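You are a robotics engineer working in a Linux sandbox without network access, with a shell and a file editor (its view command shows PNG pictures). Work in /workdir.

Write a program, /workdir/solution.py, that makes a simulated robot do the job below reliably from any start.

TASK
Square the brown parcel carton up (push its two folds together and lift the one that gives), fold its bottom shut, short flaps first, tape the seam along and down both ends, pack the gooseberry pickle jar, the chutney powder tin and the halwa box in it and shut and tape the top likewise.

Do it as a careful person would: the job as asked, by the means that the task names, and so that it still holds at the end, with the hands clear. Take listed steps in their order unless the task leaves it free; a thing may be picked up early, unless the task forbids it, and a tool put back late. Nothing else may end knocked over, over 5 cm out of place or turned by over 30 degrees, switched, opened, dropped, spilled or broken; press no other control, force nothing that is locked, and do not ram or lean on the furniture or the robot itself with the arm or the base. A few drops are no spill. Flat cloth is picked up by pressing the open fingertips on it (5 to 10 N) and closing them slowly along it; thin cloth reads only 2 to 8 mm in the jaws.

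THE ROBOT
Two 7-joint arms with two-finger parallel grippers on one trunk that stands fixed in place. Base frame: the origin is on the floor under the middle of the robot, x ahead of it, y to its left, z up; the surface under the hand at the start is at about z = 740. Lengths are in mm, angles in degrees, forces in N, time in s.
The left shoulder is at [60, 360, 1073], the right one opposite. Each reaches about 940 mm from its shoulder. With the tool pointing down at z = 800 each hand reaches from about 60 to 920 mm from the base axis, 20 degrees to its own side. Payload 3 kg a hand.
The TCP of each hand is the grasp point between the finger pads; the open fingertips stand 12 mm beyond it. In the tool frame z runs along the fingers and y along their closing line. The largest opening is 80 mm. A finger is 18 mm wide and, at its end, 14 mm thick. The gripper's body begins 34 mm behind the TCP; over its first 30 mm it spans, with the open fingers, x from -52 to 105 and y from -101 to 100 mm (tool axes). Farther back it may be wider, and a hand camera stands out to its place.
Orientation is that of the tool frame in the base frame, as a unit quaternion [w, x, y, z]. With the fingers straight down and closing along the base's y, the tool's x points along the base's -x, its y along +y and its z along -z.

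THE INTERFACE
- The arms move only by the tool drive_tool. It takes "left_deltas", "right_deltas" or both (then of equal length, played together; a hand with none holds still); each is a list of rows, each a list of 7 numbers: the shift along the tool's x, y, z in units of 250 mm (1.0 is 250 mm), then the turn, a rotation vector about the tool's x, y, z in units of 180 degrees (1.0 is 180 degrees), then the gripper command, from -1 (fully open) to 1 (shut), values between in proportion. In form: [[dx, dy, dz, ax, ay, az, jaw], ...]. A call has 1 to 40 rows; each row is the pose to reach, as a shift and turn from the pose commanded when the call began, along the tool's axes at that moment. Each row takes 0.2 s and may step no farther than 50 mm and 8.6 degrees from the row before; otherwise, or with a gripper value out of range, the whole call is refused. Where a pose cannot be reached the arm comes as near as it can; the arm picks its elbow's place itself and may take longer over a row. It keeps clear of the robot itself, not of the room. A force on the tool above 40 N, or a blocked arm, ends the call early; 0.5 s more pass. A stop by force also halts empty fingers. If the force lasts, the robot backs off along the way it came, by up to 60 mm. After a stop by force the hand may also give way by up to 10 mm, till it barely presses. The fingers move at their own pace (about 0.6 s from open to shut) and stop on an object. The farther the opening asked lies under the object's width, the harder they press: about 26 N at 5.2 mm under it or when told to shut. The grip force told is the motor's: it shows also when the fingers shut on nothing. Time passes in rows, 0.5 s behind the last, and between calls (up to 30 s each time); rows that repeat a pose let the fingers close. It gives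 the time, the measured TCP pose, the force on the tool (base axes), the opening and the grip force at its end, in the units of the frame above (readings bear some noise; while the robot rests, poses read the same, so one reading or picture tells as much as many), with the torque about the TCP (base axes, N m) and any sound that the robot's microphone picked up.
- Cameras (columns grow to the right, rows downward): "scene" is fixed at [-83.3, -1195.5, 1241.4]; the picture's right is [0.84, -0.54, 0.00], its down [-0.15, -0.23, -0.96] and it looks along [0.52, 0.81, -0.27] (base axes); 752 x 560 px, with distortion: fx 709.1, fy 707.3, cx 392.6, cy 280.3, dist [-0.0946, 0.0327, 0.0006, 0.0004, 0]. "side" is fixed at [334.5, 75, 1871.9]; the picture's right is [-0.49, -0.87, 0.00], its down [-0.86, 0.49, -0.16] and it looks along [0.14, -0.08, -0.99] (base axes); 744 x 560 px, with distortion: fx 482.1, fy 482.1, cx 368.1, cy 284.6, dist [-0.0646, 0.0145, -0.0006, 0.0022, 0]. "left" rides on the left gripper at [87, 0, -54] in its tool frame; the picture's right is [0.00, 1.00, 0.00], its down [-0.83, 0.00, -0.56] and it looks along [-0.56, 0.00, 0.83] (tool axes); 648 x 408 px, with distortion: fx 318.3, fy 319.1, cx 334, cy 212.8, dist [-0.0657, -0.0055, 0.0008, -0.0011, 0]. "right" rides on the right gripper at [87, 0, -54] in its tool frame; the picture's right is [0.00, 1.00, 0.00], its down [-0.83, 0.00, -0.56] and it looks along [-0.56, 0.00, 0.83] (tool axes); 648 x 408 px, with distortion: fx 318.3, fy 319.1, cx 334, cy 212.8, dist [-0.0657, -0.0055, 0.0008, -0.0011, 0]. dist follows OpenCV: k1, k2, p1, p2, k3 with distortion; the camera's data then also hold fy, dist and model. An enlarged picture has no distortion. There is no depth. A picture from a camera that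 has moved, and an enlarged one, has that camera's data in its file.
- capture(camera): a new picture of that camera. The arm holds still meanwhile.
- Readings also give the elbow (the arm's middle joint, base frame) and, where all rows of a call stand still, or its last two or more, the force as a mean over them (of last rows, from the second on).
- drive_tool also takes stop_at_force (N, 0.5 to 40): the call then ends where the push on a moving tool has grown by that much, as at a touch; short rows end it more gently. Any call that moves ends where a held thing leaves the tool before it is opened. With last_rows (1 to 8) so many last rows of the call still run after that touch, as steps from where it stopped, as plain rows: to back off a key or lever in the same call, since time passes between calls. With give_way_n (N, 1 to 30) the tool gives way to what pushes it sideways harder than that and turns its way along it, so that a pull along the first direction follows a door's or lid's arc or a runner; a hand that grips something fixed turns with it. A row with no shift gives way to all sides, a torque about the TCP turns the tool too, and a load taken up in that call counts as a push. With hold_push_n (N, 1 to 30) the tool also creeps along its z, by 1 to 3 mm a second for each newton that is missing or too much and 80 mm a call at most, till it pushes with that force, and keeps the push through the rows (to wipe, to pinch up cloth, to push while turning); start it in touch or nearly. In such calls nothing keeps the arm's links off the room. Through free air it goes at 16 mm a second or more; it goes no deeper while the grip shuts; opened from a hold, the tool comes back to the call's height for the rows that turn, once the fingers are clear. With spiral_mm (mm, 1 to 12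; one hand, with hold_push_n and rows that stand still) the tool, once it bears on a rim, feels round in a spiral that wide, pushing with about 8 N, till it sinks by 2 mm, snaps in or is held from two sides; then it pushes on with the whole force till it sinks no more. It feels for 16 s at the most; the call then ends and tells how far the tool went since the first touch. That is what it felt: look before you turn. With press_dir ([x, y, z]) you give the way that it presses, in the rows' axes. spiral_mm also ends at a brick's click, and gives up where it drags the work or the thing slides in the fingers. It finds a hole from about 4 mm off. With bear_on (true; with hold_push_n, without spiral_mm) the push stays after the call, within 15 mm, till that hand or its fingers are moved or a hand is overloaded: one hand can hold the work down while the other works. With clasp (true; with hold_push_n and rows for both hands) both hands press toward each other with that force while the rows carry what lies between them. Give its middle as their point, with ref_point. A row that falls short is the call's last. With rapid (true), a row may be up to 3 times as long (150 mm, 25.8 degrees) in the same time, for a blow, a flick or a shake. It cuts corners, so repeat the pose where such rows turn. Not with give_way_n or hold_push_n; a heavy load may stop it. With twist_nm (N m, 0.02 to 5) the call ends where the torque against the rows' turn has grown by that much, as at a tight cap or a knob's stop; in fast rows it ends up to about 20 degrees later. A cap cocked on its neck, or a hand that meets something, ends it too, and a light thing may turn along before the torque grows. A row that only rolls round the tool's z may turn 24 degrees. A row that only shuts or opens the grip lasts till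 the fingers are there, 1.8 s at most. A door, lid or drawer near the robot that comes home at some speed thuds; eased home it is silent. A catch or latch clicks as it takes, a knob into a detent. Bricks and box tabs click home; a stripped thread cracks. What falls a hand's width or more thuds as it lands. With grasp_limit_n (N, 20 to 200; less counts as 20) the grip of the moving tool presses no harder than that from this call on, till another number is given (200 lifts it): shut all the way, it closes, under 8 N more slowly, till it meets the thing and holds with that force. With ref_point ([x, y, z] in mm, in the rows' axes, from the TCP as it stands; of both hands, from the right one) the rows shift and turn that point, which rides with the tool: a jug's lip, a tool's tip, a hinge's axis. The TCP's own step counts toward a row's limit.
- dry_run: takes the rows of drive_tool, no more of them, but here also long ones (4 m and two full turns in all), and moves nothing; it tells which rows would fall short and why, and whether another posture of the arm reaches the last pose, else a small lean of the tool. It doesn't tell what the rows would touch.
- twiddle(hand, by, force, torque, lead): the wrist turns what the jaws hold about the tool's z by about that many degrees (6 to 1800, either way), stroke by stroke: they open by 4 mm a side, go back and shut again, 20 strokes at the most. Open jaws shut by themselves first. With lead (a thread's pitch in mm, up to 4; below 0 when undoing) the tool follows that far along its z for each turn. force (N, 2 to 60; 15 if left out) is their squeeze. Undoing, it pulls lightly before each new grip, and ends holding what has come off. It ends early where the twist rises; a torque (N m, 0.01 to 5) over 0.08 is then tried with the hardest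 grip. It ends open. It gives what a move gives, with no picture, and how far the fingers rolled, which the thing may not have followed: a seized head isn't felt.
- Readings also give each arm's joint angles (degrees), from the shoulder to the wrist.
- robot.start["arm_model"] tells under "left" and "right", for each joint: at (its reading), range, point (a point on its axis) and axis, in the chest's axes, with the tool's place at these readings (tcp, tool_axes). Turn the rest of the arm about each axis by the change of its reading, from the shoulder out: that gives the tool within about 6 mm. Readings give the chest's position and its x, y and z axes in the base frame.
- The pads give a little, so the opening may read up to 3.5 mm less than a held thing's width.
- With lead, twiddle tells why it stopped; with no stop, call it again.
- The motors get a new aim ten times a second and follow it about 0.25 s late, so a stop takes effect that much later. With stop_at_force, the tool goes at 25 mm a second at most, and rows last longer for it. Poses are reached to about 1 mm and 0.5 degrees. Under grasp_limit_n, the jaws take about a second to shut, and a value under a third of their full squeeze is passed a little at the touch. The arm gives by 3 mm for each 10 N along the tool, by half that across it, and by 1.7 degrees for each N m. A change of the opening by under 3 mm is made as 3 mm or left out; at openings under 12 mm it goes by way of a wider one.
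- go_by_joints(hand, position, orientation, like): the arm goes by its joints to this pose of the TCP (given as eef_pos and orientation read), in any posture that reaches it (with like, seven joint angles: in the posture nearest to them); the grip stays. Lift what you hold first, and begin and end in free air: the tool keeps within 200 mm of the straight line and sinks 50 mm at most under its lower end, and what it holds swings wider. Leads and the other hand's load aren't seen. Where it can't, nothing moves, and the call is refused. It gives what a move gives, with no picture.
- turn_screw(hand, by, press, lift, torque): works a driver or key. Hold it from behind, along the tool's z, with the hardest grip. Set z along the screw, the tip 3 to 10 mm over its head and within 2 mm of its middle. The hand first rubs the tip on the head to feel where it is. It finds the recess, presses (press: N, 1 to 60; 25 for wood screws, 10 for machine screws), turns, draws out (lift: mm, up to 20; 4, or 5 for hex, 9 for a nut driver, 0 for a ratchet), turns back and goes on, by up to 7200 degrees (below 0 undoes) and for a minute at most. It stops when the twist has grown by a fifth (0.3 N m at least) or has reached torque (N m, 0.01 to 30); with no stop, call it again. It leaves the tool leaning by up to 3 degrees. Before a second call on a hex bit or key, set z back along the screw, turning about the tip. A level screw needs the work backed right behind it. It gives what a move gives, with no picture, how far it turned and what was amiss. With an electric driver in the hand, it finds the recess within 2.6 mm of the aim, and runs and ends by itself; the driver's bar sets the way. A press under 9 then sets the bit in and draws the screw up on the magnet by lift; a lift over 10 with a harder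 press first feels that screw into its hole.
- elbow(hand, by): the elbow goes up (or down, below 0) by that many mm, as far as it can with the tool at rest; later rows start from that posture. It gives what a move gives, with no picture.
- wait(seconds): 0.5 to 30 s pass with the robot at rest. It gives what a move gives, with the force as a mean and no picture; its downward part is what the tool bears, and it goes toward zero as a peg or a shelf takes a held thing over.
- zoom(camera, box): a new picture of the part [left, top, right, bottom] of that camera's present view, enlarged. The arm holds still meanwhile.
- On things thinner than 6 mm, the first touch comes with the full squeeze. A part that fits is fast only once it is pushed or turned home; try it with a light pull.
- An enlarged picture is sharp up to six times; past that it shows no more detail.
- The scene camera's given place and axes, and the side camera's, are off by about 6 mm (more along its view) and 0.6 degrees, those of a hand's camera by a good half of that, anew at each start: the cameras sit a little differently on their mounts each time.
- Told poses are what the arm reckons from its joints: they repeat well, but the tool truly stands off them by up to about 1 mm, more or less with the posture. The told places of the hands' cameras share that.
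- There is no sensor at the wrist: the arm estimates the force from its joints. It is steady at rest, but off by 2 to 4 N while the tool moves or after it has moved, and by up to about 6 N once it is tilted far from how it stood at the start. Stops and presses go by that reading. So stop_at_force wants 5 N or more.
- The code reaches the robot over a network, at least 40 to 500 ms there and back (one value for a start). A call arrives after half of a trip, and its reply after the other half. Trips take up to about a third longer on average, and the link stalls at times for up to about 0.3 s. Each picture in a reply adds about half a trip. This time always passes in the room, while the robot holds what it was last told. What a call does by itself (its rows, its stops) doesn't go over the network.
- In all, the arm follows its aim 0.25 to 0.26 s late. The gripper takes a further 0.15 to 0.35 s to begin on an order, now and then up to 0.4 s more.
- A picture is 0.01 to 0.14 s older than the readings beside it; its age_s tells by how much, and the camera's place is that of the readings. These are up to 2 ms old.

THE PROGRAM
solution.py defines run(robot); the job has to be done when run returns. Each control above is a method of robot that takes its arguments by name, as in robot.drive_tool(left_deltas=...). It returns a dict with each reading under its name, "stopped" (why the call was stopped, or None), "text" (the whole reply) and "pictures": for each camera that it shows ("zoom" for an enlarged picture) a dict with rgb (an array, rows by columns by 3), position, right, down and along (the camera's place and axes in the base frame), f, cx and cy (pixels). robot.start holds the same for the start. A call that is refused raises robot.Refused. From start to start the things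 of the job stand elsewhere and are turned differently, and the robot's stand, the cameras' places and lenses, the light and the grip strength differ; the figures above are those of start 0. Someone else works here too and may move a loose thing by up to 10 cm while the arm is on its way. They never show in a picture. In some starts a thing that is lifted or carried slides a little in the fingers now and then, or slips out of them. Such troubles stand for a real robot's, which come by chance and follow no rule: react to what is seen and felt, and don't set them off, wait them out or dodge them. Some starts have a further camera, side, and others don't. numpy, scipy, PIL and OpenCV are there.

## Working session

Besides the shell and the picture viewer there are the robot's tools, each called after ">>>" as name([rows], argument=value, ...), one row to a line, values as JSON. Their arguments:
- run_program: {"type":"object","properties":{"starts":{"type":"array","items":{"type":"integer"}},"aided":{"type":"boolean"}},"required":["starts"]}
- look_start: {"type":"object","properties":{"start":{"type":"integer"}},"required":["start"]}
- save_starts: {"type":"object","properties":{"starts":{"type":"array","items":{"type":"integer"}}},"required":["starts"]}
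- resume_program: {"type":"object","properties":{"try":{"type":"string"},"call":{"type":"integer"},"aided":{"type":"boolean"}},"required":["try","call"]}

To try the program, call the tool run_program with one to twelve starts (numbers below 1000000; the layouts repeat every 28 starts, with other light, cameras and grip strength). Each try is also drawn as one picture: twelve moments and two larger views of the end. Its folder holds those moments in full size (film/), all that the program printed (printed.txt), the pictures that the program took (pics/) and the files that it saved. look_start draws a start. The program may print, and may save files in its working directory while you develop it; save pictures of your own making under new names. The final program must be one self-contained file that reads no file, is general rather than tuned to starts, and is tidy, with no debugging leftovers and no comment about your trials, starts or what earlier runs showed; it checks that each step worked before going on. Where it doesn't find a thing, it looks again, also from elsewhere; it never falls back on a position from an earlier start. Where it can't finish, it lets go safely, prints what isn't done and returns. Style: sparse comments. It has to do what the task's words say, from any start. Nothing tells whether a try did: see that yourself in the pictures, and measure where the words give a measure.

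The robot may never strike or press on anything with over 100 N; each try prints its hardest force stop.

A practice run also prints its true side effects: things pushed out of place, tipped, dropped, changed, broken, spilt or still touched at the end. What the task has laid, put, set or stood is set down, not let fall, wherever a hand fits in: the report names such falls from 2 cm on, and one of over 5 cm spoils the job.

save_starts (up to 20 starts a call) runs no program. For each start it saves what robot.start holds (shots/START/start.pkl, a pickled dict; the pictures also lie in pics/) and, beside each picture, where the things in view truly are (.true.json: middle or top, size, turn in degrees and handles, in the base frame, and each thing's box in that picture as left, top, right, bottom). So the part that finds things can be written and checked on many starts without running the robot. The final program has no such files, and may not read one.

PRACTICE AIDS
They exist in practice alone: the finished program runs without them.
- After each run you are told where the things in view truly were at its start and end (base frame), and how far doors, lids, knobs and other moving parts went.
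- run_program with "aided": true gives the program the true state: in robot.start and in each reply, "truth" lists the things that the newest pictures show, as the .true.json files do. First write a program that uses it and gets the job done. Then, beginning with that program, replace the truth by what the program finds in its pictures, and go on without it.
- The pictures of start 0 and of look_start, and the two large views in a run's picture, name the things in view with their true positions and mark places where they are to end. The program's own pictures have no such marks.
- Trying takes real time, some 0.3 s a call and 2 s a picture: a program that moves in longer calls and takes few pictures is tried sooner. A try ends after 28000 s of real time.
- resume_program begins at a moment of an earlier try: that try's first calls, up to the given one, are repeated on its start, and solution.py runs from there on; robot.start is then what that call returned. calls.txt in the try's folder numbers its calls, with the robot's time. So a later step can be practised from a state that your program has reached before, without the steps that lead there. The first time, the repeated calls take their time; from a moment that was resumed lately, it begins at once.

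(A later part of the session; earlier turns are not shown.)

View /workdir/view/a.png

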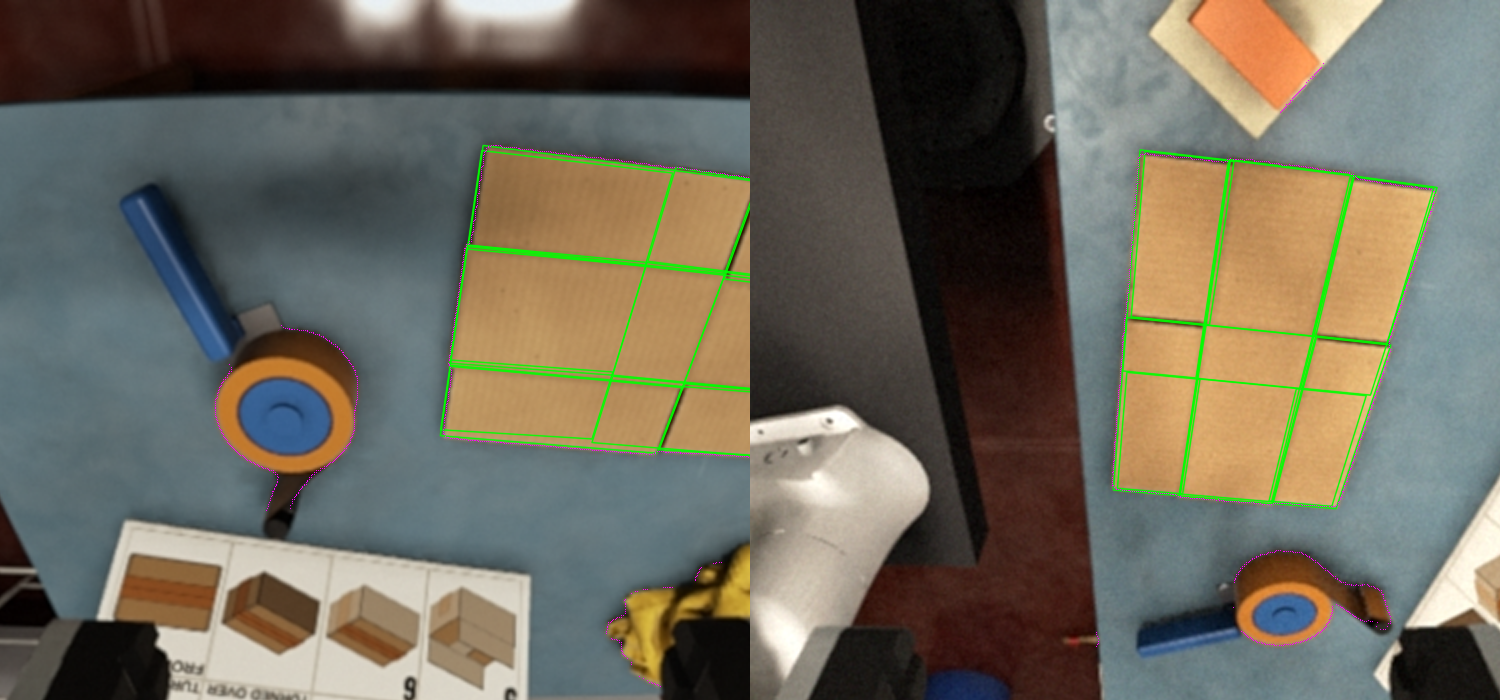

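```bash
cd /workdir; ls; wc -l p/*.py dev/*.py; cat p/00_base.py p/10_arm.py p/15_ground.py
```

```text
cl.py
dev
exp1.py
exp2.py
exp3.py
fl.py
fp.py
gun.py
kin.py
kt.py
kt10.py
kt2.py
kt3.py
kt4.py
kt5.py
kt6.py
kt7.py
kt8.py
kt9.py
last.sh
lay.py
lib0.py
lib1.py
log.txt
mont.py
off.py
p
pics
pk.py
runs
shots
solution.py
sq.py
start0
t1.py
view
  107 p/00_base.py
   86 p/10_arm.py
   65 p/15_ground.py
  171 p/20_rig.py
   76 p/30_poses.py
  166 p/35_ways.py
   81 p/38_models.py
  241 p/40_eyes.py
   95 p/45_layout.py
  157 p/50_job.py
    8 dev/build.py
   34 dev/col.py
   65 dev/fake.py
   43 dev/geo.py
   16 dev/m_survey.py
   21 dev/pv.py
   12 dev/s1.py
   16 dev/s2.py
   11 dev/s3.py
   27 dev/s4.py
   40 dev/scan.py
   16 dev/t1.py
   17 dev/t2.py
   43 dev/truth.py
   22 dev/v1.py
 1636 total
"""Erect a flat carton, tape its bottom, pack three items and tape its top.

Carton axes: e runs along its length (to the robot's right), n across it (away from the robot).
Lengths are in mm, angles in degrees. A hand pose is (position, rotation matrix[, opening]).
"""
import dataclasses
import functools
import itertools
import math

import cv2
import numpy as np
from scipy.ndimage import gaussian_filter1d, map_coordinates
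from scipy.optimize import least_squares
from scipy.spatial.transform import Rotation

TABLE = 740.0
HANDS = ('left', 'right')
SIDE = {'left': -1, 'right': 1}


class Failed(Exception):
    """A step could not be done."""


# ---------------------------------------------------------------- geometry

def V(*a):
    return np.array(a, float)


def sind(a):
    return math.sin(math.radians(a))


def cosd(a):
    return math.cos(math.radians(a))


def wrap(a, period=360):
    return (a + period / 2) % period - period / 2


def unit(v):
    return np.asarray(v, float) / np.linalg.norm(v)


def heading(a):
    return V(cosd(a), sind(a), 0)


def azimuth(v):
    return math.degrees(math.atan2(v[1], v[0]))


def rot(axis, deg):
    return cv2.Rodrigues(unit(axis) * math.radians(deg))[0]


def rotvec(R):
    return Rotation.from_matrix(R).as_rotvec()


def frame(z, x):
    """Tool axes with the fingers along z and the camera towards x."""
    z = unit(z)
    x = unit(x - z * (x @ z))
    return np.column_stack([x, np.cross(z, x), z])


def tip_at(point, R, x=0.0, y=0.0):
    """Hand pose that puts the point (x, y) of the fingertips' end face at point."""
    return point - R @ V(x, y, 12), R


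def shifted(pose, by):
    return (pose[0] + by, *pose[1:])


def between(a, b, rows):
    turn = rotvec(a[1].T @ b[1])
    return [(a[0] + (b[0] - a[0]) * t, a[1] @ cv2.Rodrigues(turn * t)[0]) for t in np.arange(1, rows + 1) / rows]


def row_count(a, b, step, turn):
    angle = math.degrees(np.linalg.norm(rotvec(a[1].T @ b[1])))
    return max(1, math.ceil(np.linalg.norm(b[0] - a[0]) / step), math.ceil(angle / turn))


X, Y, UP = np.eye(3)
DOWN = frame(-UP, -X)


class Spot:
    """A place and heading on the table."""

    def __init__(self, x, y, yaw):
        self.c, self.yaw = V(x, y, TABLE), yaw
        self.e, self.n = heading(yaw), heading(yaw + 90)

    def at(self, s=0.0, n=0.0, z=0.0):
        return self.c + self.e * s + self.n * n + UP * z

    def moved(self, s=0.0, n=0.0):
        return Spot(*self.at(s, n)[:2], self.yaw)


# ---------------------------------------------------------------- arms

STRETCHED = 27.0  # elbow angle of the longest reach

# Solids are modelled as rows of spheres (x, y, z, radius).
HAND = np.array([(0, y, z, 9) for y in (-32, 0, 32) for z in (3, -12, -27)]
                + [(0, y, z, 22) for y in np.linspace(-80, 80, 7) for z in (-55, -80)]
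                + [(-36, 0, -66, 19), (89, 0, -69, 21), (62, 0, -82, 10), (45, 0, -95, 10)]
                + [(0, 0, z, 46) for z in (-125, -160, -210, -245)], float)
GUN = np.array([(-83, 28, 27, 55), (-133, -8, 43, 30), (-179, -33, 58, 20), (57, 0, -19, 16), (90, 0, -29, 16)], float)


def placed(solid, pose):
    return np.column_stack([solid[:, :3] @ pose[1].T + pose[0], solid[:, 3]])


def gap(a, b):
    return float((np.linalg.norm(a[:, None, :3] - b[None, :, :3], axis=2) - a[:, None, 3] - b[None, :, 3]).min())


class Arm:
    """Kinematics of one arm, used to choose postures."""

    def __init__(self, start, hand):
        model, chest = start['arm_model'][hand], np.array(start['chest axes'], float).T
        origin = np.array(start['chest position'], float)
        self.side, self.zero = SIDE[hand], np.array(model['at'], float)
        self.low, self.high = np.array(model['range'], float).T
        self.low[3] = max(self.low[3], STRETCHED)
        self.points = np.array(model['point'], float) @ chest.T + origin
        self.axes = np.array([unit(chest @ a) for a in np.array(model['axis'], float)])
        self.tcp = chest @ np.array(model['tcp'], float) + origin
        self.tool = Rotation.from_matrix(chest @ np.array(model['tool_axes'], float).T).as_matrix()
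        self.skew = np.array([np.cross(np.eye(3), a) for a in self.axes])

    def forward(self, q):
        a = np.radians(q - self.zero)[:, None, None]
        turns = np.eye(3) + np.sin(a) * self.skew + (1 - np.cos(a)) * (self.skew @ self.skew)
        R, t, points, axes = np.eye(3), np.zeros(3), np.empty((7, 3)), np.empty((7, 3))
        for i in range(7):
            points[i], axes[i] = R @ self.points[i] + t, R @ self.axes[i]
            R = R @ turns[i]
            t = points[i] - R @ self.points[i]
        return R @ self.tcp + t, R @ self.tool, points, axes

    def solve(self, q, pose, relax=2, steps=20):
        """Joint angles near q for the pose, and their distance from the limits (below 0: not reached)."""
        for i in range(relax + steps):
            p, R, points, axes = self.forward(q)
            miss = np.r_[(pose[0] - p) / 300, cv2.Rodrigues(pose[1] @ R.T)[0][:, 0]]
            if i >= relax and np.linalg.norm(miss) < 2e-3:
                return q, float(np.minimum(q - self.low, self.high - q).min())
            J = np.vstack([np.cross(axes, p - points).T / 300, axes.T])
            inverse = J.T @ np.linalg.inv(J @ J.T + 1e-4 * np.eye(6))
            move = inverse @ miss
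            if i < relax:
                inward = -0.06 * ((2 * q - self.low - self.high) / (self.high - self.low)) ** 5
                move += inward - inverse @ (J @ inward)
            move *= min(1.0, 0.35 / max(1e-9, abs(move).max()))
            q = np.clip(q + np.degrees(move), self.low, self.high)
        return q, -100 * float(np.linalg.norm(miss))

    def follow(self, q, way):
        """Postures along the way, and the smallest margin met."""
        q, worst = self.solve(np.array(q, float), way[0], steps=60)
        postures = [q]
        for a, b in zip(way, way[1:]):
            for pose in between(a, b, row_count(a, b, 70, 20)):
                q, margin = self.solve(q, pose)
                worst = min(worst, margin)
            postures.append(q)
        return postures, worst



    def body(self, q):
        """Spheres around the links and, after these, around the hand."""
        p, R, points, axes = self.forward(q)
        shoulder, elbow, wrist = points[0], points[3], points[4]
        upper, fore, across = unit(points[2] - shoulder), axes[4] * np.sign(axes[4] @ (wrist - elbow)), axes[5] * self.side
        links = ([(*(shoulder - UP * k), 65) for k in (0, 100, 200)] + [(*(shoulder + axes[1] * k), 58) for k in (-75, 75)]
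                 + [(*(shoulder + upper * k), 58) for k in (110, 170, 230)] + [(*(elbow + axes[3] * k), 55) for k in (-58, 0, 58)]
                 + [(*(wrist - fore * k + across * out), r) for k, out, r in (
                     (320, 0, 54), (265, 0, 54), (220, 0, 54), (180, 50, 42), (140, 80, 28), (100, 88, 28), (55, 95, 28),
                     (0, 30, 50), (0, 82, 50), (0, -5, 45))])
        return np.vstack([links, placed(HAND, (p, R))])


# ---------------------------------------------------------------- table map

def rectangle(spot, s, n):
    return np.array([spot.at(a, b) for a, b in ((s[0], n[0]), (s[1], n[0]), (s[1], n[1]), (s[0], n[1]))])


def circle(middle, radius):
    return np.array([middle + radius * heading(a) for a in range(0, 360, 15)])


def dotted(outline, z=0.0):
    """Points along a closed outline, as spheres without a radius."""
    points = np.vstack([np.linspace(a, b, 2 + int(np.linalg.norm(b - a) / 20)) for a, b in zip(outline, np.roll(outline, 1, 0))])
    return np.column_stack([points + UP * z, np.zeros(len(points))])


def gun_outlines(spot):
    head = np.vstack([circle(spot.at(40, 10), 53), circle(spot.at(141, -50), 13), spot.at(-21, -30), spot.at(150, -10)])
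    return [cv2.convexHull(head[:, :2].astype(np.float32))[:, 0], rectangle(spot, (-153, -21), (-30, -5))]


class Ground:
    """Map of the table top and of what stands on it."""
    CELL, CORNER, SHAPE = 4.0, V(100, -900), (260, 400)

    def __init__(self):
        self.things, self.table = {}, None

    def points(self):
        cells = np.stack(np.indices(self.SHAPE), -1)
        return np.dstack([self.CORNER + cells * self.CELL, np.full(self.SHAPE, TABLE)])

    def look_up(self, field, points):
        cells = np.clip(np.rint((points[:, :2] - self.CORNER) / self.CELL).astype(int), 0, np.array(self.SHAPE) - 1)
        return field[cells[:, 0], cells[:, 1]]

    def fill(self, outlines):
        mask = np.zeros(self.SHAPE, np.uint8)
        for outline in outlines:
            cells = (outline[:, :2] - self.CORNER) / self.CELL
            cv2.fillPoly(mask, [np.rint(cells[:, ::-1] * 16).astype(np.int32)], 1, shift=4)
        return mask > 0

    def distance(self, mask):
        """Distance of each cell from the masked area, negative within it."""
        outside, inside = (cv2.distanceTransform(m.astype(np.uint8), cv2.DIST_L2, 5) for m in (~mask, mask))
        return np.minimum(outside - inside, 500) * self.CELL

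    def mark(self, name, top, outlines):
        self.things[name] = top, self.distance(self.fill(outlines))

    def clearance(self, solid, ignore=()):
        least = 1000.0
        for name, (top, field) in self.things.items():
            if name not in ignore:
                aside, above = self.look_up(field, solid), solid[:, 2] - TABLE - top
                apart = np.where((aside > 0) & (above > 0), np.hypot(aside, above), np.maximum(aside, above))
                least = min(least, float((apart - solid[:, 3]).min()))
        return least

    def support(self, points):
        """How far the points lie within the table's edges."""
        return float(-self.look_up(self.table, points).max())
```

```bash
cd /workdir; cat p/20_rig.py p/30_poses.py
```

```text
# ---------------------------------------------------------------- motion

class Blocked(Failed):
    """A move ended early."""


def key(left=None, right=None, step=45, turn=8):
    """One waypoint of a way; a hand without a pose holds still. step and turn set the speed."""
    return {'left': left, 'right': right, 'step': step, 'turn': turn}


def pair(pose_of, step=45, turn=8):
    return key(pose_of(-1), pose_of(1), step, turn)


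def jaws(pose, opening):
    return pose[0], pose[1], opening


def tracks(way):
    """The poses of each hand that the way uses, in step with each other and closely spaced."""
    poses = {h: [k[h] for k in way] for h in HANDS if any(k[h] for k in way)}
    for own in poses.values():
        for i, pose in enumerate(own):
            own[i] = pose or (own[i - 1] if i else next(p for p in own if p))
    out = {h: own[:1] for h, own in poses.items()}
    for i in range(1, len(way)):
        rows = max(row_count(own[i - 1], own[i], 50, 15) for own in poses.values())
        for h, own in poses.items():
            out[h] += between(own[i - 1], own[i], rows)
    return out


class Rig:
    """The robot, driven by hand poses in the base frame."""

    def __init__(self, robot, ground):
        self.robot, self.reply, self.ground = robot, robot.start, ground
        self.arms = {h: Arm(robot.start, h) for h in HANDS}
        self.aim = {h: jaws(self.pose(h), 80) for h in HANDS}
        self.load = dict.fromkeys(HANDS)
        self.heard = ''

    def pose(self, hand):
        w, x, y, z = self.reply[hand + '_orientation']
        return V(*self.reply[hand + '_eef_pos']), Rotation.from_quat([x, y, z, w]).as_matrix()

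    def joints(self, hand):
        return V(*self.reply[hand + '_joint angles'])

    def opening(self, hand):
        return self.reply[hand + '_grip_width']

    def force(self, hand):
        return V(*self.reply[hand + '_ft_force'])

    def send(self, control, **arguments):
        try:
            self.reply = getattr(self.robot, control)(**arguments)
        except self.robot.Refused as refusal:
            raise Blocked(str(refusal)) from None
        self.heard += ' '.join(line for line in self.reply['text'].split('\n') if line.startswith('heard'))

    def resume(self, hands):
        for h in hands:
            self.aim[h] = jaws(self.pose(h), self.aim[h][2])

    def follow(self, way, **options):
        """Drive along the way. Returns False if stop_at_force ended it."""
        rows = {h: [] for h in HANDS if any(k[h] for k in way)}
        at = {h: self.aim[h] for h in rows}
        for k in way:
            to = {h: (*k[h], at[h][2])[:3] if k[h] else at[h] for h in rows}
            count = max(row_count(at[h], to[h], k['step'], k['turn']) for h in rows)
            for h in rows:
                rows[h] += [jaws(pose, to[h][2]) for pose in between(at[h], to[h], count)]
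            at = to
        total = len(next(iter(rows.values())))
        return all(self.drive({h: own[i:i + 40] for h, own in rows.items()}, options) for i in range(0, total, 40))

    def drive(self, rows, options):
        deltas = {}
        for h, own in rows.items():
            origin, axes, _ = self.aim[h]
            deltas[h + '_deltas'] = [[*(axes.T @ (p - origin) / 250).tolist(), *(rotvec(axes.T @ R) / math.pi).tolist(), 1 - w / 40]
                                     for p, R, w in own]
        self.send('drive_tool', **deltas, **options)
        self.aim.update({h: own[-1] for h, own in rows.items()})
        why = self.reply['stopped']
        if not why and 'out of reach' in self.reply['text']:
            why = 'a pose is out of reach'
        if not why:
            return True
        self.resume(rows)
        if 'stop_at_force' in options and 'limit' not in why and 'force' in why:
            return False
        raise Blocked(why)

    def jump(self, hand, pose, posture):
        x, y, z, w = Rotation.from_matrix(pose[1]).as_quat().tolist()
        self.send('go_by_joints', hand=hand, position=pose[0].tolist(), orientation=[w, x, y, z], like=posture.tolist())
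        self.resume([hand])
        if self.reply['stopped']:
            raise Blocked(self.reply['stopped'])

    def solid(self, hand, q):
        body = self.arms[hand].body(q)
        if self.load[hand] is None:
            return body
        return np.vstack([body, placed(self.load[hand], self.arms[hand].forward(q))])

    def postures(self, hand, track):
        """Ways for the arm to follow the track, best first: (worth, postures, whether it needs a change of posture)."""
        arm, now = self.arms[hand], self.joints(hand)
        lead, lead_margin = arm.follow(now, [self.pose(hand), track[0]])
        starts, middle = [(lead[-1], False)] * (lead_margin > 3), len(track) // 2
        seeds = V(0, 10, 40, 120, 0, 70, -40) + np.random.default_rng(1).normal(size=(16, 7)) * V(40, 35, 40, 20, 70, 25, 80)
        for seed in seeds:
            q, margin = arm.solve(np.clip(seed, arm.low, arm.high), track[middle], relax=25, steps=40)
            if margin > 0:
                q = arm.follow(q, track[middle::-1])[0][-1]
                if all(abs(q - other).max() > 12 for other, _ in starts):
                    starts.append((q, True))
        found = []
        for q, change in starts:
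            qs, margin = arm.follow(q, track)
            links = np.vstack([arm.body(q)[11:-len(HAND)] for q in qs])
            room = min(self.ground.clearance(links), (links[:, 2] - links[:, 3]).min() - TABLE - 30)
            found.append((min(margin, room / 3, 22) - 6 * change - 0.004 * abs(q - now).sum(), qs, change))
        return sorted(found, key=lambda f: -f[0])[:5]

    def plan(self, way):
        """The best postures for the way, with the arms clear of each other: (worth, track, postures, change) by hand."""
        track, choices = tracks(way), []
        for h in HANDS:
            if h in track:
                choices.append([(worth, [self.solid(h, q) for q in qs], qs[0], change)
                                for worth, qs, change in self.postures(h, track[h])])
            else:
                choices.append([(30, itertools.repeat(self.solid(h, self.joints(h))), None, False)])

        def worth(both):
            apart = min(gap(a, b) for a, b in zip(both[0][1], both[1][1]))
            return min(both[0][0], both[1][0], (apart - 25) / 2) + 0.1 * (both[0][0] + both[1][0])

        best = max(itertools.product(*choices), key=worth, default=None)
        if best is None:
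            raise Blocked('no posture reaches the work')
        return worth(best), {h: choice[2] for h, choice in zip(HANDS, best) if choice[3]}

    def enter(self, way, spot):
        """Bring the hands to the way's start, by way of high poses on their own sides of the spot."""
        first = {h: own[0] for h, own in tracks(way).items()}
        outer = {}
        for h, (p, R, *_) in first.items():
            y = spot.c[1] - SIDE[h] * max(190, SIDE[h] * (spot.c[1] - p[1]))
            outer[h] = V(p[0], y, max(p[2], TABLE + (350 if self.load[h] is None else 430))), R
        changes = self.plan([key(**outer)] + way)[1]
        for h, posture in changes.items():
            self.change_posture(h, outer[h], posture)
        self.follow([key(**outer), key(**{h: next(k[h] for k in way if k[h]) for h in first})])

    def change_posture(self, hand, pose, posture):
        other, now = HANDS[hand == 'left'], self.joints(hand)
        swept = np.vstack([self.solid(hand, now + (posture - now) * t) for t in np.linspace(0, 1, 15)])
        if gap(swept, self.solid(other, self.joints(other))) < 50:
            p, R, _ = self.aim[other]
            self.follow([key(**{other: (V(420, -SIDE[other] * 480, max(p[2], TABLE + 400)), R)})])
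        self.jump(hand, pose, posture)
# ---------------------------------------------------------------- hand poses

def heel_pose(tube, s, z, lean):
    """Left fingertips against the left fold of the lying carton."""
    R = frame(tube.e * sind(lean) - UP * cosd(lean), tube.e)
    return tip_at(tube.at(s, 0, z + 18 * sind(lean)), R, 9)


def fold_pose(tube, s, z):
    """Right fingertips against the right fold of the lying carton."""
    return tip_at(tube.at(s, 0, z), frame(-UP, -tube.e), 9)


def straddle_pose(tube, angle, dz, lean, ds=0.0):
    """Right hand with one finger on the lying carton's upper wall and one beside its corner."""
    R = frame(-tube.e * sind(lean) - UP * cosd(lean), -tube.n)
    return tip_at(tube.at(65 + 140 * cosd(angle) + ds, 0, 7 + 140 * sind(angle) + dz), R, 0, 20)


def crease_pose(box, side, hinge, inset, dz):
    """Fingertips on a short flap, inset from its hinge."""
    R = frame(-side * box.e * cosd(37) - UP * sind(37), UP)
    return tip_at(box.at(side * (101.7 - inset), 0, hinge + dz), R, -9)


def keeper_pose(box, z, n=-28.0, lean=0.0):
    """Left hand with one finger on each short flap."""
    return tip_at(box.at(0, n, z), frame(box.n * sind(lean) - UP * cosd(lean), -box.n))


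def flap_pose(box, side, hinge, angle, reach, lean, out=0.0, dz=0.0):
    """Fingertips on the outer face of a long flap that is folded in by angle, reach from its hinge."""
    R = frame(-side * box.n * sind(lean) - UP * cosd(lean), side * box.n)
    inset, z = reach * sind(angle) - 1.8 * cosd(angle), reach * cosd(angle) + 1.8 * sind(angle)
    return tip_at(box.at(0, side * (71.7 - inset + out), hinge + z + dz), R, -9)


def spread_pose(box, side, angle, out=0.0, dz=0.0):
    """Fingertips on the inner face of a long top flap that is folded out by angle."""
    lean = np.interp(angle, [10, 65], [24, 6])
    R = frame(-side * box.n * sind(lean) - UP * cosd(lean), side * box.n)
    edge, back = (9, 14) if angle < 90 + lean else (-9, 30)
    slope = max(lean, angle)
    n = 71.7 + 70 * sind(angle) - back * sind(slope) - 1.8 * cosd(angle) + out
    z = 103 + 70 * cosd(angle) - back * cosd(slope) + 1.8 * sind(angle) + dz
    return tip_at(box.at(0, side * n, z), R, edge)


def seam_pose(box, s, z, lean=0.0, n=0.0):
    """Left hand with one finger on each long flap."""
    return tip_at(box.at(s, n, z), frame(box.e * sind(lean) - UP * cosd(lean), box.e))


def clasp_pose(box, side, tilt, lift=0.0, squeeze=0.0):
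    """Fingertips on an end wall of the upturned carton, which has rolled away by tilt."""
    roll, up = rot(box.e, -tilt), rot(box.e, 50) @ UP
    R = frame(-side * box.e * cosd(12) - up * sind(12), up)
    middle = box.at(0, 0, 87 * cosd(tilt) + 73.3 * sind(tilt) + lift)
    return middle + roll @ (side * box.e * (103.5 - squeeze) - box.n * 38 + UP * 58 - R @ V(9, 0, 12)), roll @ R


def nudge_pose(box, side, squeeze, z):
    """Open fingertips against an end wall."""
    return tip_at(box.at(side * (103.5 - squeeze), 0, z), frame(-side * box.e - UP, UP), 9)


GUN_IN_HAND = frame(V(sind(18), 0, -cosd(18)), -X)


def roller_pose(box, s, z, pitch, lean=0.0, n=0.0):
    """Right hand holding the gun with its roller across the seam; pitch 0 has the handle above the roller."""
    x = -UP * cosd(pitch) - box.e * sind(pitch)
    gun = rot(box.e, lean) @ np.column_stack([x, np.cross(box.n, x), box.n])
    return box.at(s, n, z) - gun @ V(188.5, -33, 0), gun @ GUN_IN_HAND
```

```bash
cd /workdir; cat p/35_ways.py p/38_models.py
```

```text
# ---------------------------------------------------------------- ways

def dragging_way(route):
    """The right fingertips press on the flat carton and slide it along the route."""
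    def on(spot, z):
        return jaws(tip_at(spot.at(70, 0, z), frame(-UP, -spot.n)), 80)

    return ([key(right=on(route[0], 120)), key(right=on(route[0], 22)), key(right=on(route[0], 4), step=6)]
            + [key(right=on(spot, 4), step=14, turn=3) for spot in route[1:]] + [key(right=on(route[-1], 120))])


def opening_way(tube):
    """Both hands push the folds together and the right one lifts its fold."""
    def lifted(angle, shift):
        squeeze, lean = np.interp(angle, [8, 20], [6, 4]), np.clip(angle - 30, 8, 50)
        level = angle - math.degrees(18 * (sind(lean) - sind(8)) / 200)
        return key(heel_pose(tube, shift + squeeze - 100, np.interp(angle, [12, 30], [0, 1.5]), lean),
                   fold_pose(tube, shift - squeeze + 100 + 140 * cosd(level), 140 * sind(level) + np.interp(level, [2, 30, 90], [3, 4.5, 3])))

    def beside(out, left, right, step):
        return key(jaws(heel_pose(tube, -100 - out, left, 8), 50), jaws(fold_pose(tube, 240 + out, right), 50), step)

    way = [beside(12, 120, 120, 45), beside(12, 18, 18, 45), beside(12, 0, 6.5, 7), beside(1, 0, 6.5, 6), beside(-6, 0, 8, 2.5)]
    way += [lifted(a, np.interp(a, [30, 70], [0, 60])) for a in np.linspace(4, 88, 35)]
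    way += [lifted(a, 60) for a in np.linspace(85, 42, 13)]
    left, right = shifted(way[-1]['left'], -20 * tube.e), shifted(way[-1]['right'], 25 * tube.e)
    return way + [key(left, right, 9), key(shifted(left, UP * 250), shifted(right, UP * 170))]


def bending_way(tube, angle):
    """The right hand takes the raised corner on past square, so that the folds lose their set."""
    way = [key(jaws(heel_pose(tube, -115, 140, 15), 50), jaws(straddle_pose(tube, angle, 80, 20, 12), 40)),
           key(heel_pose(tube, -115, 8, 15), straddle_pose(tube, angle, 15, 20, 12)),
           key(heel_pose(tube, -104, 1.5, 15), straddle_pose(tube, angle, 4, 20, 12), 7)]
    for a in np.linspace(angle, 84, 20):
        moved = tube.moved(np.interp(a, [angle + 8, 84], [0, 75]))
        way.append(key(heel_pose(moved, -101, 1.5, np.clip(a - 28, 15, 50)),
                       straddle_pose(moved, a, np.interp(a, [angle, 78, 84], [4, 3, 2]), 20)))
    heel = way[-1]['left']
    way += [key(right=straddle_pose(moved, 86, -1, 20)), key(right=straddle_pose(moved, 88, -4, 20))]
    way += [key(shifted(heel, tube.e * s + UP * z)) for s, z in ((-30, 10), (-60, 220), (-260, 260))]
    way += [key(right=straddle_pose(moved, a, np.interp(a, [90, 120], [-4, -2]), np.interp(a, [90, 110], [20, 0])))
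            for a in np.linspace(91, 131, 15)]
    way += [key(right=straddle_pose(moved, a, np.interp(a, [60, 105, 120], [3, -3, -2]), 0)) for a in np.linspace(128, 60, 21)]
    return way + [key(right=straddle_pose(moved, 60, 150, 0))]


def standing_way(tube, angle, goal, foot):
    """The left hand takes the lying carton by its upper near flap and stands it at goal: (approach, carry, retreat)."""
    height, start = 140 * sind(angle) + 7, tube.at(70 * cosd(angle))

    def grip(tilt, bend, t, lift, slide):
        turn = rot(UP, t * wrap(goal.yaw - tube.yaw)) @ rot(-tube.e, tilt)
        middle = start + (goal.c - start) * t + tube.n * slide + UP * (foot * sind(tilt) + height / 2 * cosd(tilt) + lift)
        along = rot(-tube.e, bend) @ tube.n
        return middle + turn @ (UP * (height / 2 - 1.7) - tube.n * 51 - along * 48), turn @ frame(along, -tube.e)

    carry = [grip(8 + 82 * t, 27 * (1 - t), t, np.interp(t, [0, .3, 1], [0, 12, 15]), 9 * (1 - t)) for t in np.linspace(0, 1, 19)]
    around = grip(0, 0, 0, 0, 0)[0], carry[0][1]
    before, down = shifted(around, UP * 5 - tube.n * 55), shifted(carry[-1], -15 * UP)
    return ([key(jaws(shifted(before, UP * 130), 80)), key(before), key(around, step=20), key(jaws(around, 40)),
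             key(jaws(carry[0], 30), step=8), key(jaws(carry[0], 0))],
            [key(pose, step=25) for pose in carry[1:]] + [key(down, step=4)],
            [key(jaws(down, 40)), key(shifted(down, UP * 90), step=30)])


def crease_key(box, hinge, inset, dz, step=45):
    return pair(lambda side: jaws(crease_pose(box, side, hinge, inset, dz), 0), step)


def creasing_way(box, hinge, depth):
    """Both hands fold the short flaps in: (approach, press, retreat)."""
    return ([crease_key(box, hinge, *at) for at in ((-70, 120), (-45, 35), (-15, 35, 15), (0, 32, 7), (17, 22, 7))],
            [crease_key(box, hinge, 17, depth, 5)],
            [crease_key(box, hinge, *at) for at in ((17, 30, 12), (-5, 45, 15), (-70, 120))])


def folding_way(box, hinge, spread):
    """The left hand keeps the short flaps down while the right folds the far flap, then folds the near one."""
    def push(side, lean):
        def at(angle, reach, lean, out=0, dz=0):
            return jaws(flap_pose(box, side, hinge + 4, angle, reach, lean, out, dz), 30)

        if spread:
            before = [at(-75, 70, 15, 14, 130), at(-75, 70, 15, 14, -14), at(-50, 70, 15, 0, -14), at(-20, 70, 15, 0, -14)]
        else:
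            before = [at(0, 56, 0.7 * lean, 30, 70), at(0, 56, 0.7 * lean, 22)]
        stroke = [at(0, 56, 0.7 * lean), at(20, 54, lean), at(40, 50, lean), at(60, 45, lean), at(75, 40, lean), at(90, 36, lean, 0, -4)]
        return before[:2], before[2:] + stroke, [at(60, 45, lean), at(40, 45, lean, 20, 90)]

    def keeper(z, n=-28):
        return jaws(keeper_pose(box, hinge + z, n, 6), 80)

    far, near = push(1, 40), push(-1, 35)
    way = [key(keeper(110), far[0][0]), key(keeper(48)), key(keeper(-8), step=12), key(right=far[0][1])]
    way += [key(right=pose, step=9, turn=4) for pose in far[1]]
    way += [key(keeper(40), step=20), key(keeper(95, -45))] + [key(pose) for pose in near[0]]
    way += [key(pose, step=9, turn=4) for pose in near[1]]
    return way + [key(near[2][0], far[2][0], 12), key(near[2][1], far[2][1], 30)]


def gun_pose(gun, lift=0.0, tilt=18):
    return gun.at(-45, -17.5, 29 + lift), frame(gun.e * sind(tilt) - UP * cosd(tilt), -gun.e)


def taping_way(box, top):
    """The left hand holds the flaps while the gun rolls up one end, along the seam and down the other, in stages."""
    def roller(s, z, pitch, n=0):
        return roller_pose(box, s, top + z, pitch, 0, n)

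    def holder(s, z, n=0):
        return jaws(seam_pose(box, s, top + z, 12 * (s < 0), n), 48)

    passing = 150 - top
    return {
        'ready': [key(holder(70, 150, -230), roller(150, passing + 60, 30, -170)), key(right=roller(-135, passing, 10, -140)),
                  key(right=roller(-140, passing, 10)), key(right=roller(-130, -42, 10)),
                  key(holder(70, 80, -60)), key(holder(70, 55), step=25), key(holder(70, -4), step=10)],
        'up': [key(right=roller(-96, -42, 10), step=30), key(right=roller(-96, -6, 10), step=5)],
        'over': [key(right=roller(-108, 3, 10), step=6), key(right=roller(-98, 9, 8), step=5), key(right=roller(-70, 8, 8), step=6),
                 key(holder(70, 18), step=12), key(holder(70, 28, -110), step=30), key(holder(-20, 50, -180)),
                 key(right=roller(20, 9, 12), step=8), key(right=roller(75, 9, 25), step=8), key(right=roller(95, 10, 45), step=6, turn=5),
                 key(holder(-70, 25, -130)), key(holder(-70, 15), step=30), key(holder(-70, -5), step=5)],
        'down': [key(right=roller(107, 7, 58), step=5, turn=5), key(right=roller(114, -2, 72), step=5, turn=5),
                 key(right=roller(113, -10, 85), step=5, turn=5), key(right=roller(112, -42, 85), step=5)],
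        'cut': [key(right=roller(128, -42, 80), step=8), key(right=roller(165, -40, 40), step=12, turn=6),
                key(right=roller(250, -35, 15), step=12, turn=6)],
        'clear': [key(holder(-70, 40), step=20), key(holder(-70, 200, -120), roller(250, passing + 60, 15))],
    }


def turning_way(box, goal):
    """Both hands turn the upturned carton to goal, clasp its ends and roll it onto its far side."""
    def along(t):
        return Spot(*(box.c + (goal.c - box.c) * t)[:2], box.yaw + wrap(goal.yaw - box.yaw) * t)

    def clasp(tilt, lift, squeeze, step=8):
        return pair(lambda side: jaws(clasp_pose(goal, side, tilt, lift, squeeze), 26), step, 5 if step < 20 else 8)

    def nudge(t, squeeze, z, step):
        return pair(lambda side: jaws(nudge_pose(along(t), side, squeeze, z), 70), step, 3)

    way = [nudge(0, -35, 270, 45), nudge(0, -20, 150, 45)] + [nudge(t, 0, 150, 9) for t in np.linspace(0, 1, 5)] + [nudge(1, -15, 150, 9)]
    way += [clasp(0, 0, -20, 45), clasp(0, 0, -3), clasp(0, 0, 4, 3)] + [clasp(tilt, 12, 4) for tilt in np.linspace(0, 90, 13)]
    return way + [clasp(90, 0, 4, 5), clasp(90, 0, -25, 15), clasp(90, 200, -50, 45)]


def spreading_way(box):
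    """Both hands bend the long top flaps outwards, out of the way of the packing."""
    def at(angle, out=0, dz=0, step=9):
        return pair(lambda side: jaws(spread_pose(box, side, angle, out, dz), 50), step)

    return ([at(0, 30, 90, 45), at(0, -18, 35, 45), at(0, -18, 15, 15), at(0, -8, 0, 15)]
            + [at(a) for a in (*range(0, 120, 10), 118, 100, 80, 60, 45)] + [at(45, 0, 130, 45)])


def item_pose(spot, z, lean):
    """Left hand over an item, its camera towards spot.e and leaning that way."""
    return spot.at(0, 0, z), frame(-UP * cosd(lean) - spot.e * sind(lean), spot.e)


def perch_key(spot):
    """Both cameras look down at the spot, each from its own side."""
    return pair(lambda side: (spot.c + V(-83, -side * 190, 476), frame(-UP, -side * Y)))


# ---------------------------------------------------------------- the things

@dataclasses.dataclass
class Carton:
    """spot is the middle of the lowest wall while the carton lies, and of its footprint once it stands.

    angle is that of its corners. short and long tell how far the near (or upper) flaps are folded in;
    the flaps of the other end are either straight or shut.
    """
    spot: Spot
    angle: float = 2.0
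    standing: bool = False
    shut: bool = False
    short: float = 0.0
    long: float = 0.0

    @property
    def foot(self):
        return 53 if self.shut else 121

    @property
    def hinge(self):
        return 99 if self.shut else 168

    def middle(self):
        return self.spot if self.standing else self.spot.moved(70 * cosd(self.angle))

    def panels(self):
        """Middles, axes and half sizes of the walls and flaps."""
        rise = V(cosd(self.angle), 0, sind(self.angle))
        core, aside = 70 * rise + 3.3 * UP, np.cross(Y, rise)
        found = []
        for middle, across, inward, width, depth, fold in (
                (core - 70 * rise, X, UP, 100, 51, self.long), (core + 70 * rise, X, -UP, 100, 51, self.long),
                (core - 100 * X, rise, aside, 70, 47, self.short), (core + 100 * X, rise, -aside, 70, 47, self.short)):
            middle = middle - 1.7 * inward
            found.append((middle, (across, Y, inward), (width, 50, 1.7)))
            for end, bent in ((-Y, fold), (Y, 90 * self.shut)):
                along = end * cosd(bent) + inward * sind(bent)
                found.append((middle + end * depth + along * 35, (across, along, np.cross(across, along)), (width - 0.5, 35, 1.7)))
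        middles, axes, halves = (np.array(part, float) for part in zip(*found))
        turn = rot(UP, self.spot.yaw)
        if self.standing:
            middles, turn = middles - core - Y * self.foot, turn @ rot(-X, 90)
        return self.spot.c + middles @ turn.T, axes @ turn.T, halves


@dataclasses.dataclass
class Item:
    spot: Spot
    top: float


def disc(radius, s=0.0, n=0.0, z=0.0, count=24):
    """Points on a circle, each with its outward normal."""
    normals = np.array([heading(a) for a in np.arange(count) * 360 / count])
    return np.hstack([V(s, n, z) + radius * normals, normals])


def oblong(half_s, half_n, s=0.0, n=0.0, z=0.0):
    """Points on a rectangle's sides, each with its outward normal."""
    return np.array([(*(V(s, n, z) + sign * normal * out + along * t), *(sign * normal))
                     for normal, out, along, half in ((X, half_s, Y, half_n), (Y, half_n, X, half_s)) for sign in (-1, 1)
                     for t in np.linspace(5 - half, half - 5, int(half / 3))])


@dataclasses.dataclass
class Kind:
    colour: str
    rim: np.ndarray
    height: float
    width: float
    yaws: tuple = (0,)


KINDS = {'halwa box': Kind('orange', oblong(40, 20), 60, 40, tuple(range(0, 180, 10))),
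         'gooseberry pickle jar': Kind('yellow', disc(27), 68, 54),
         'chutney powder tin': Kind('yellow', disc(27.5), 70, 55)}
GUN_RIM = np.vstack([disc(37, 40, 10, 55), oblong(63, 12, -90, -17.5, 42)])
```

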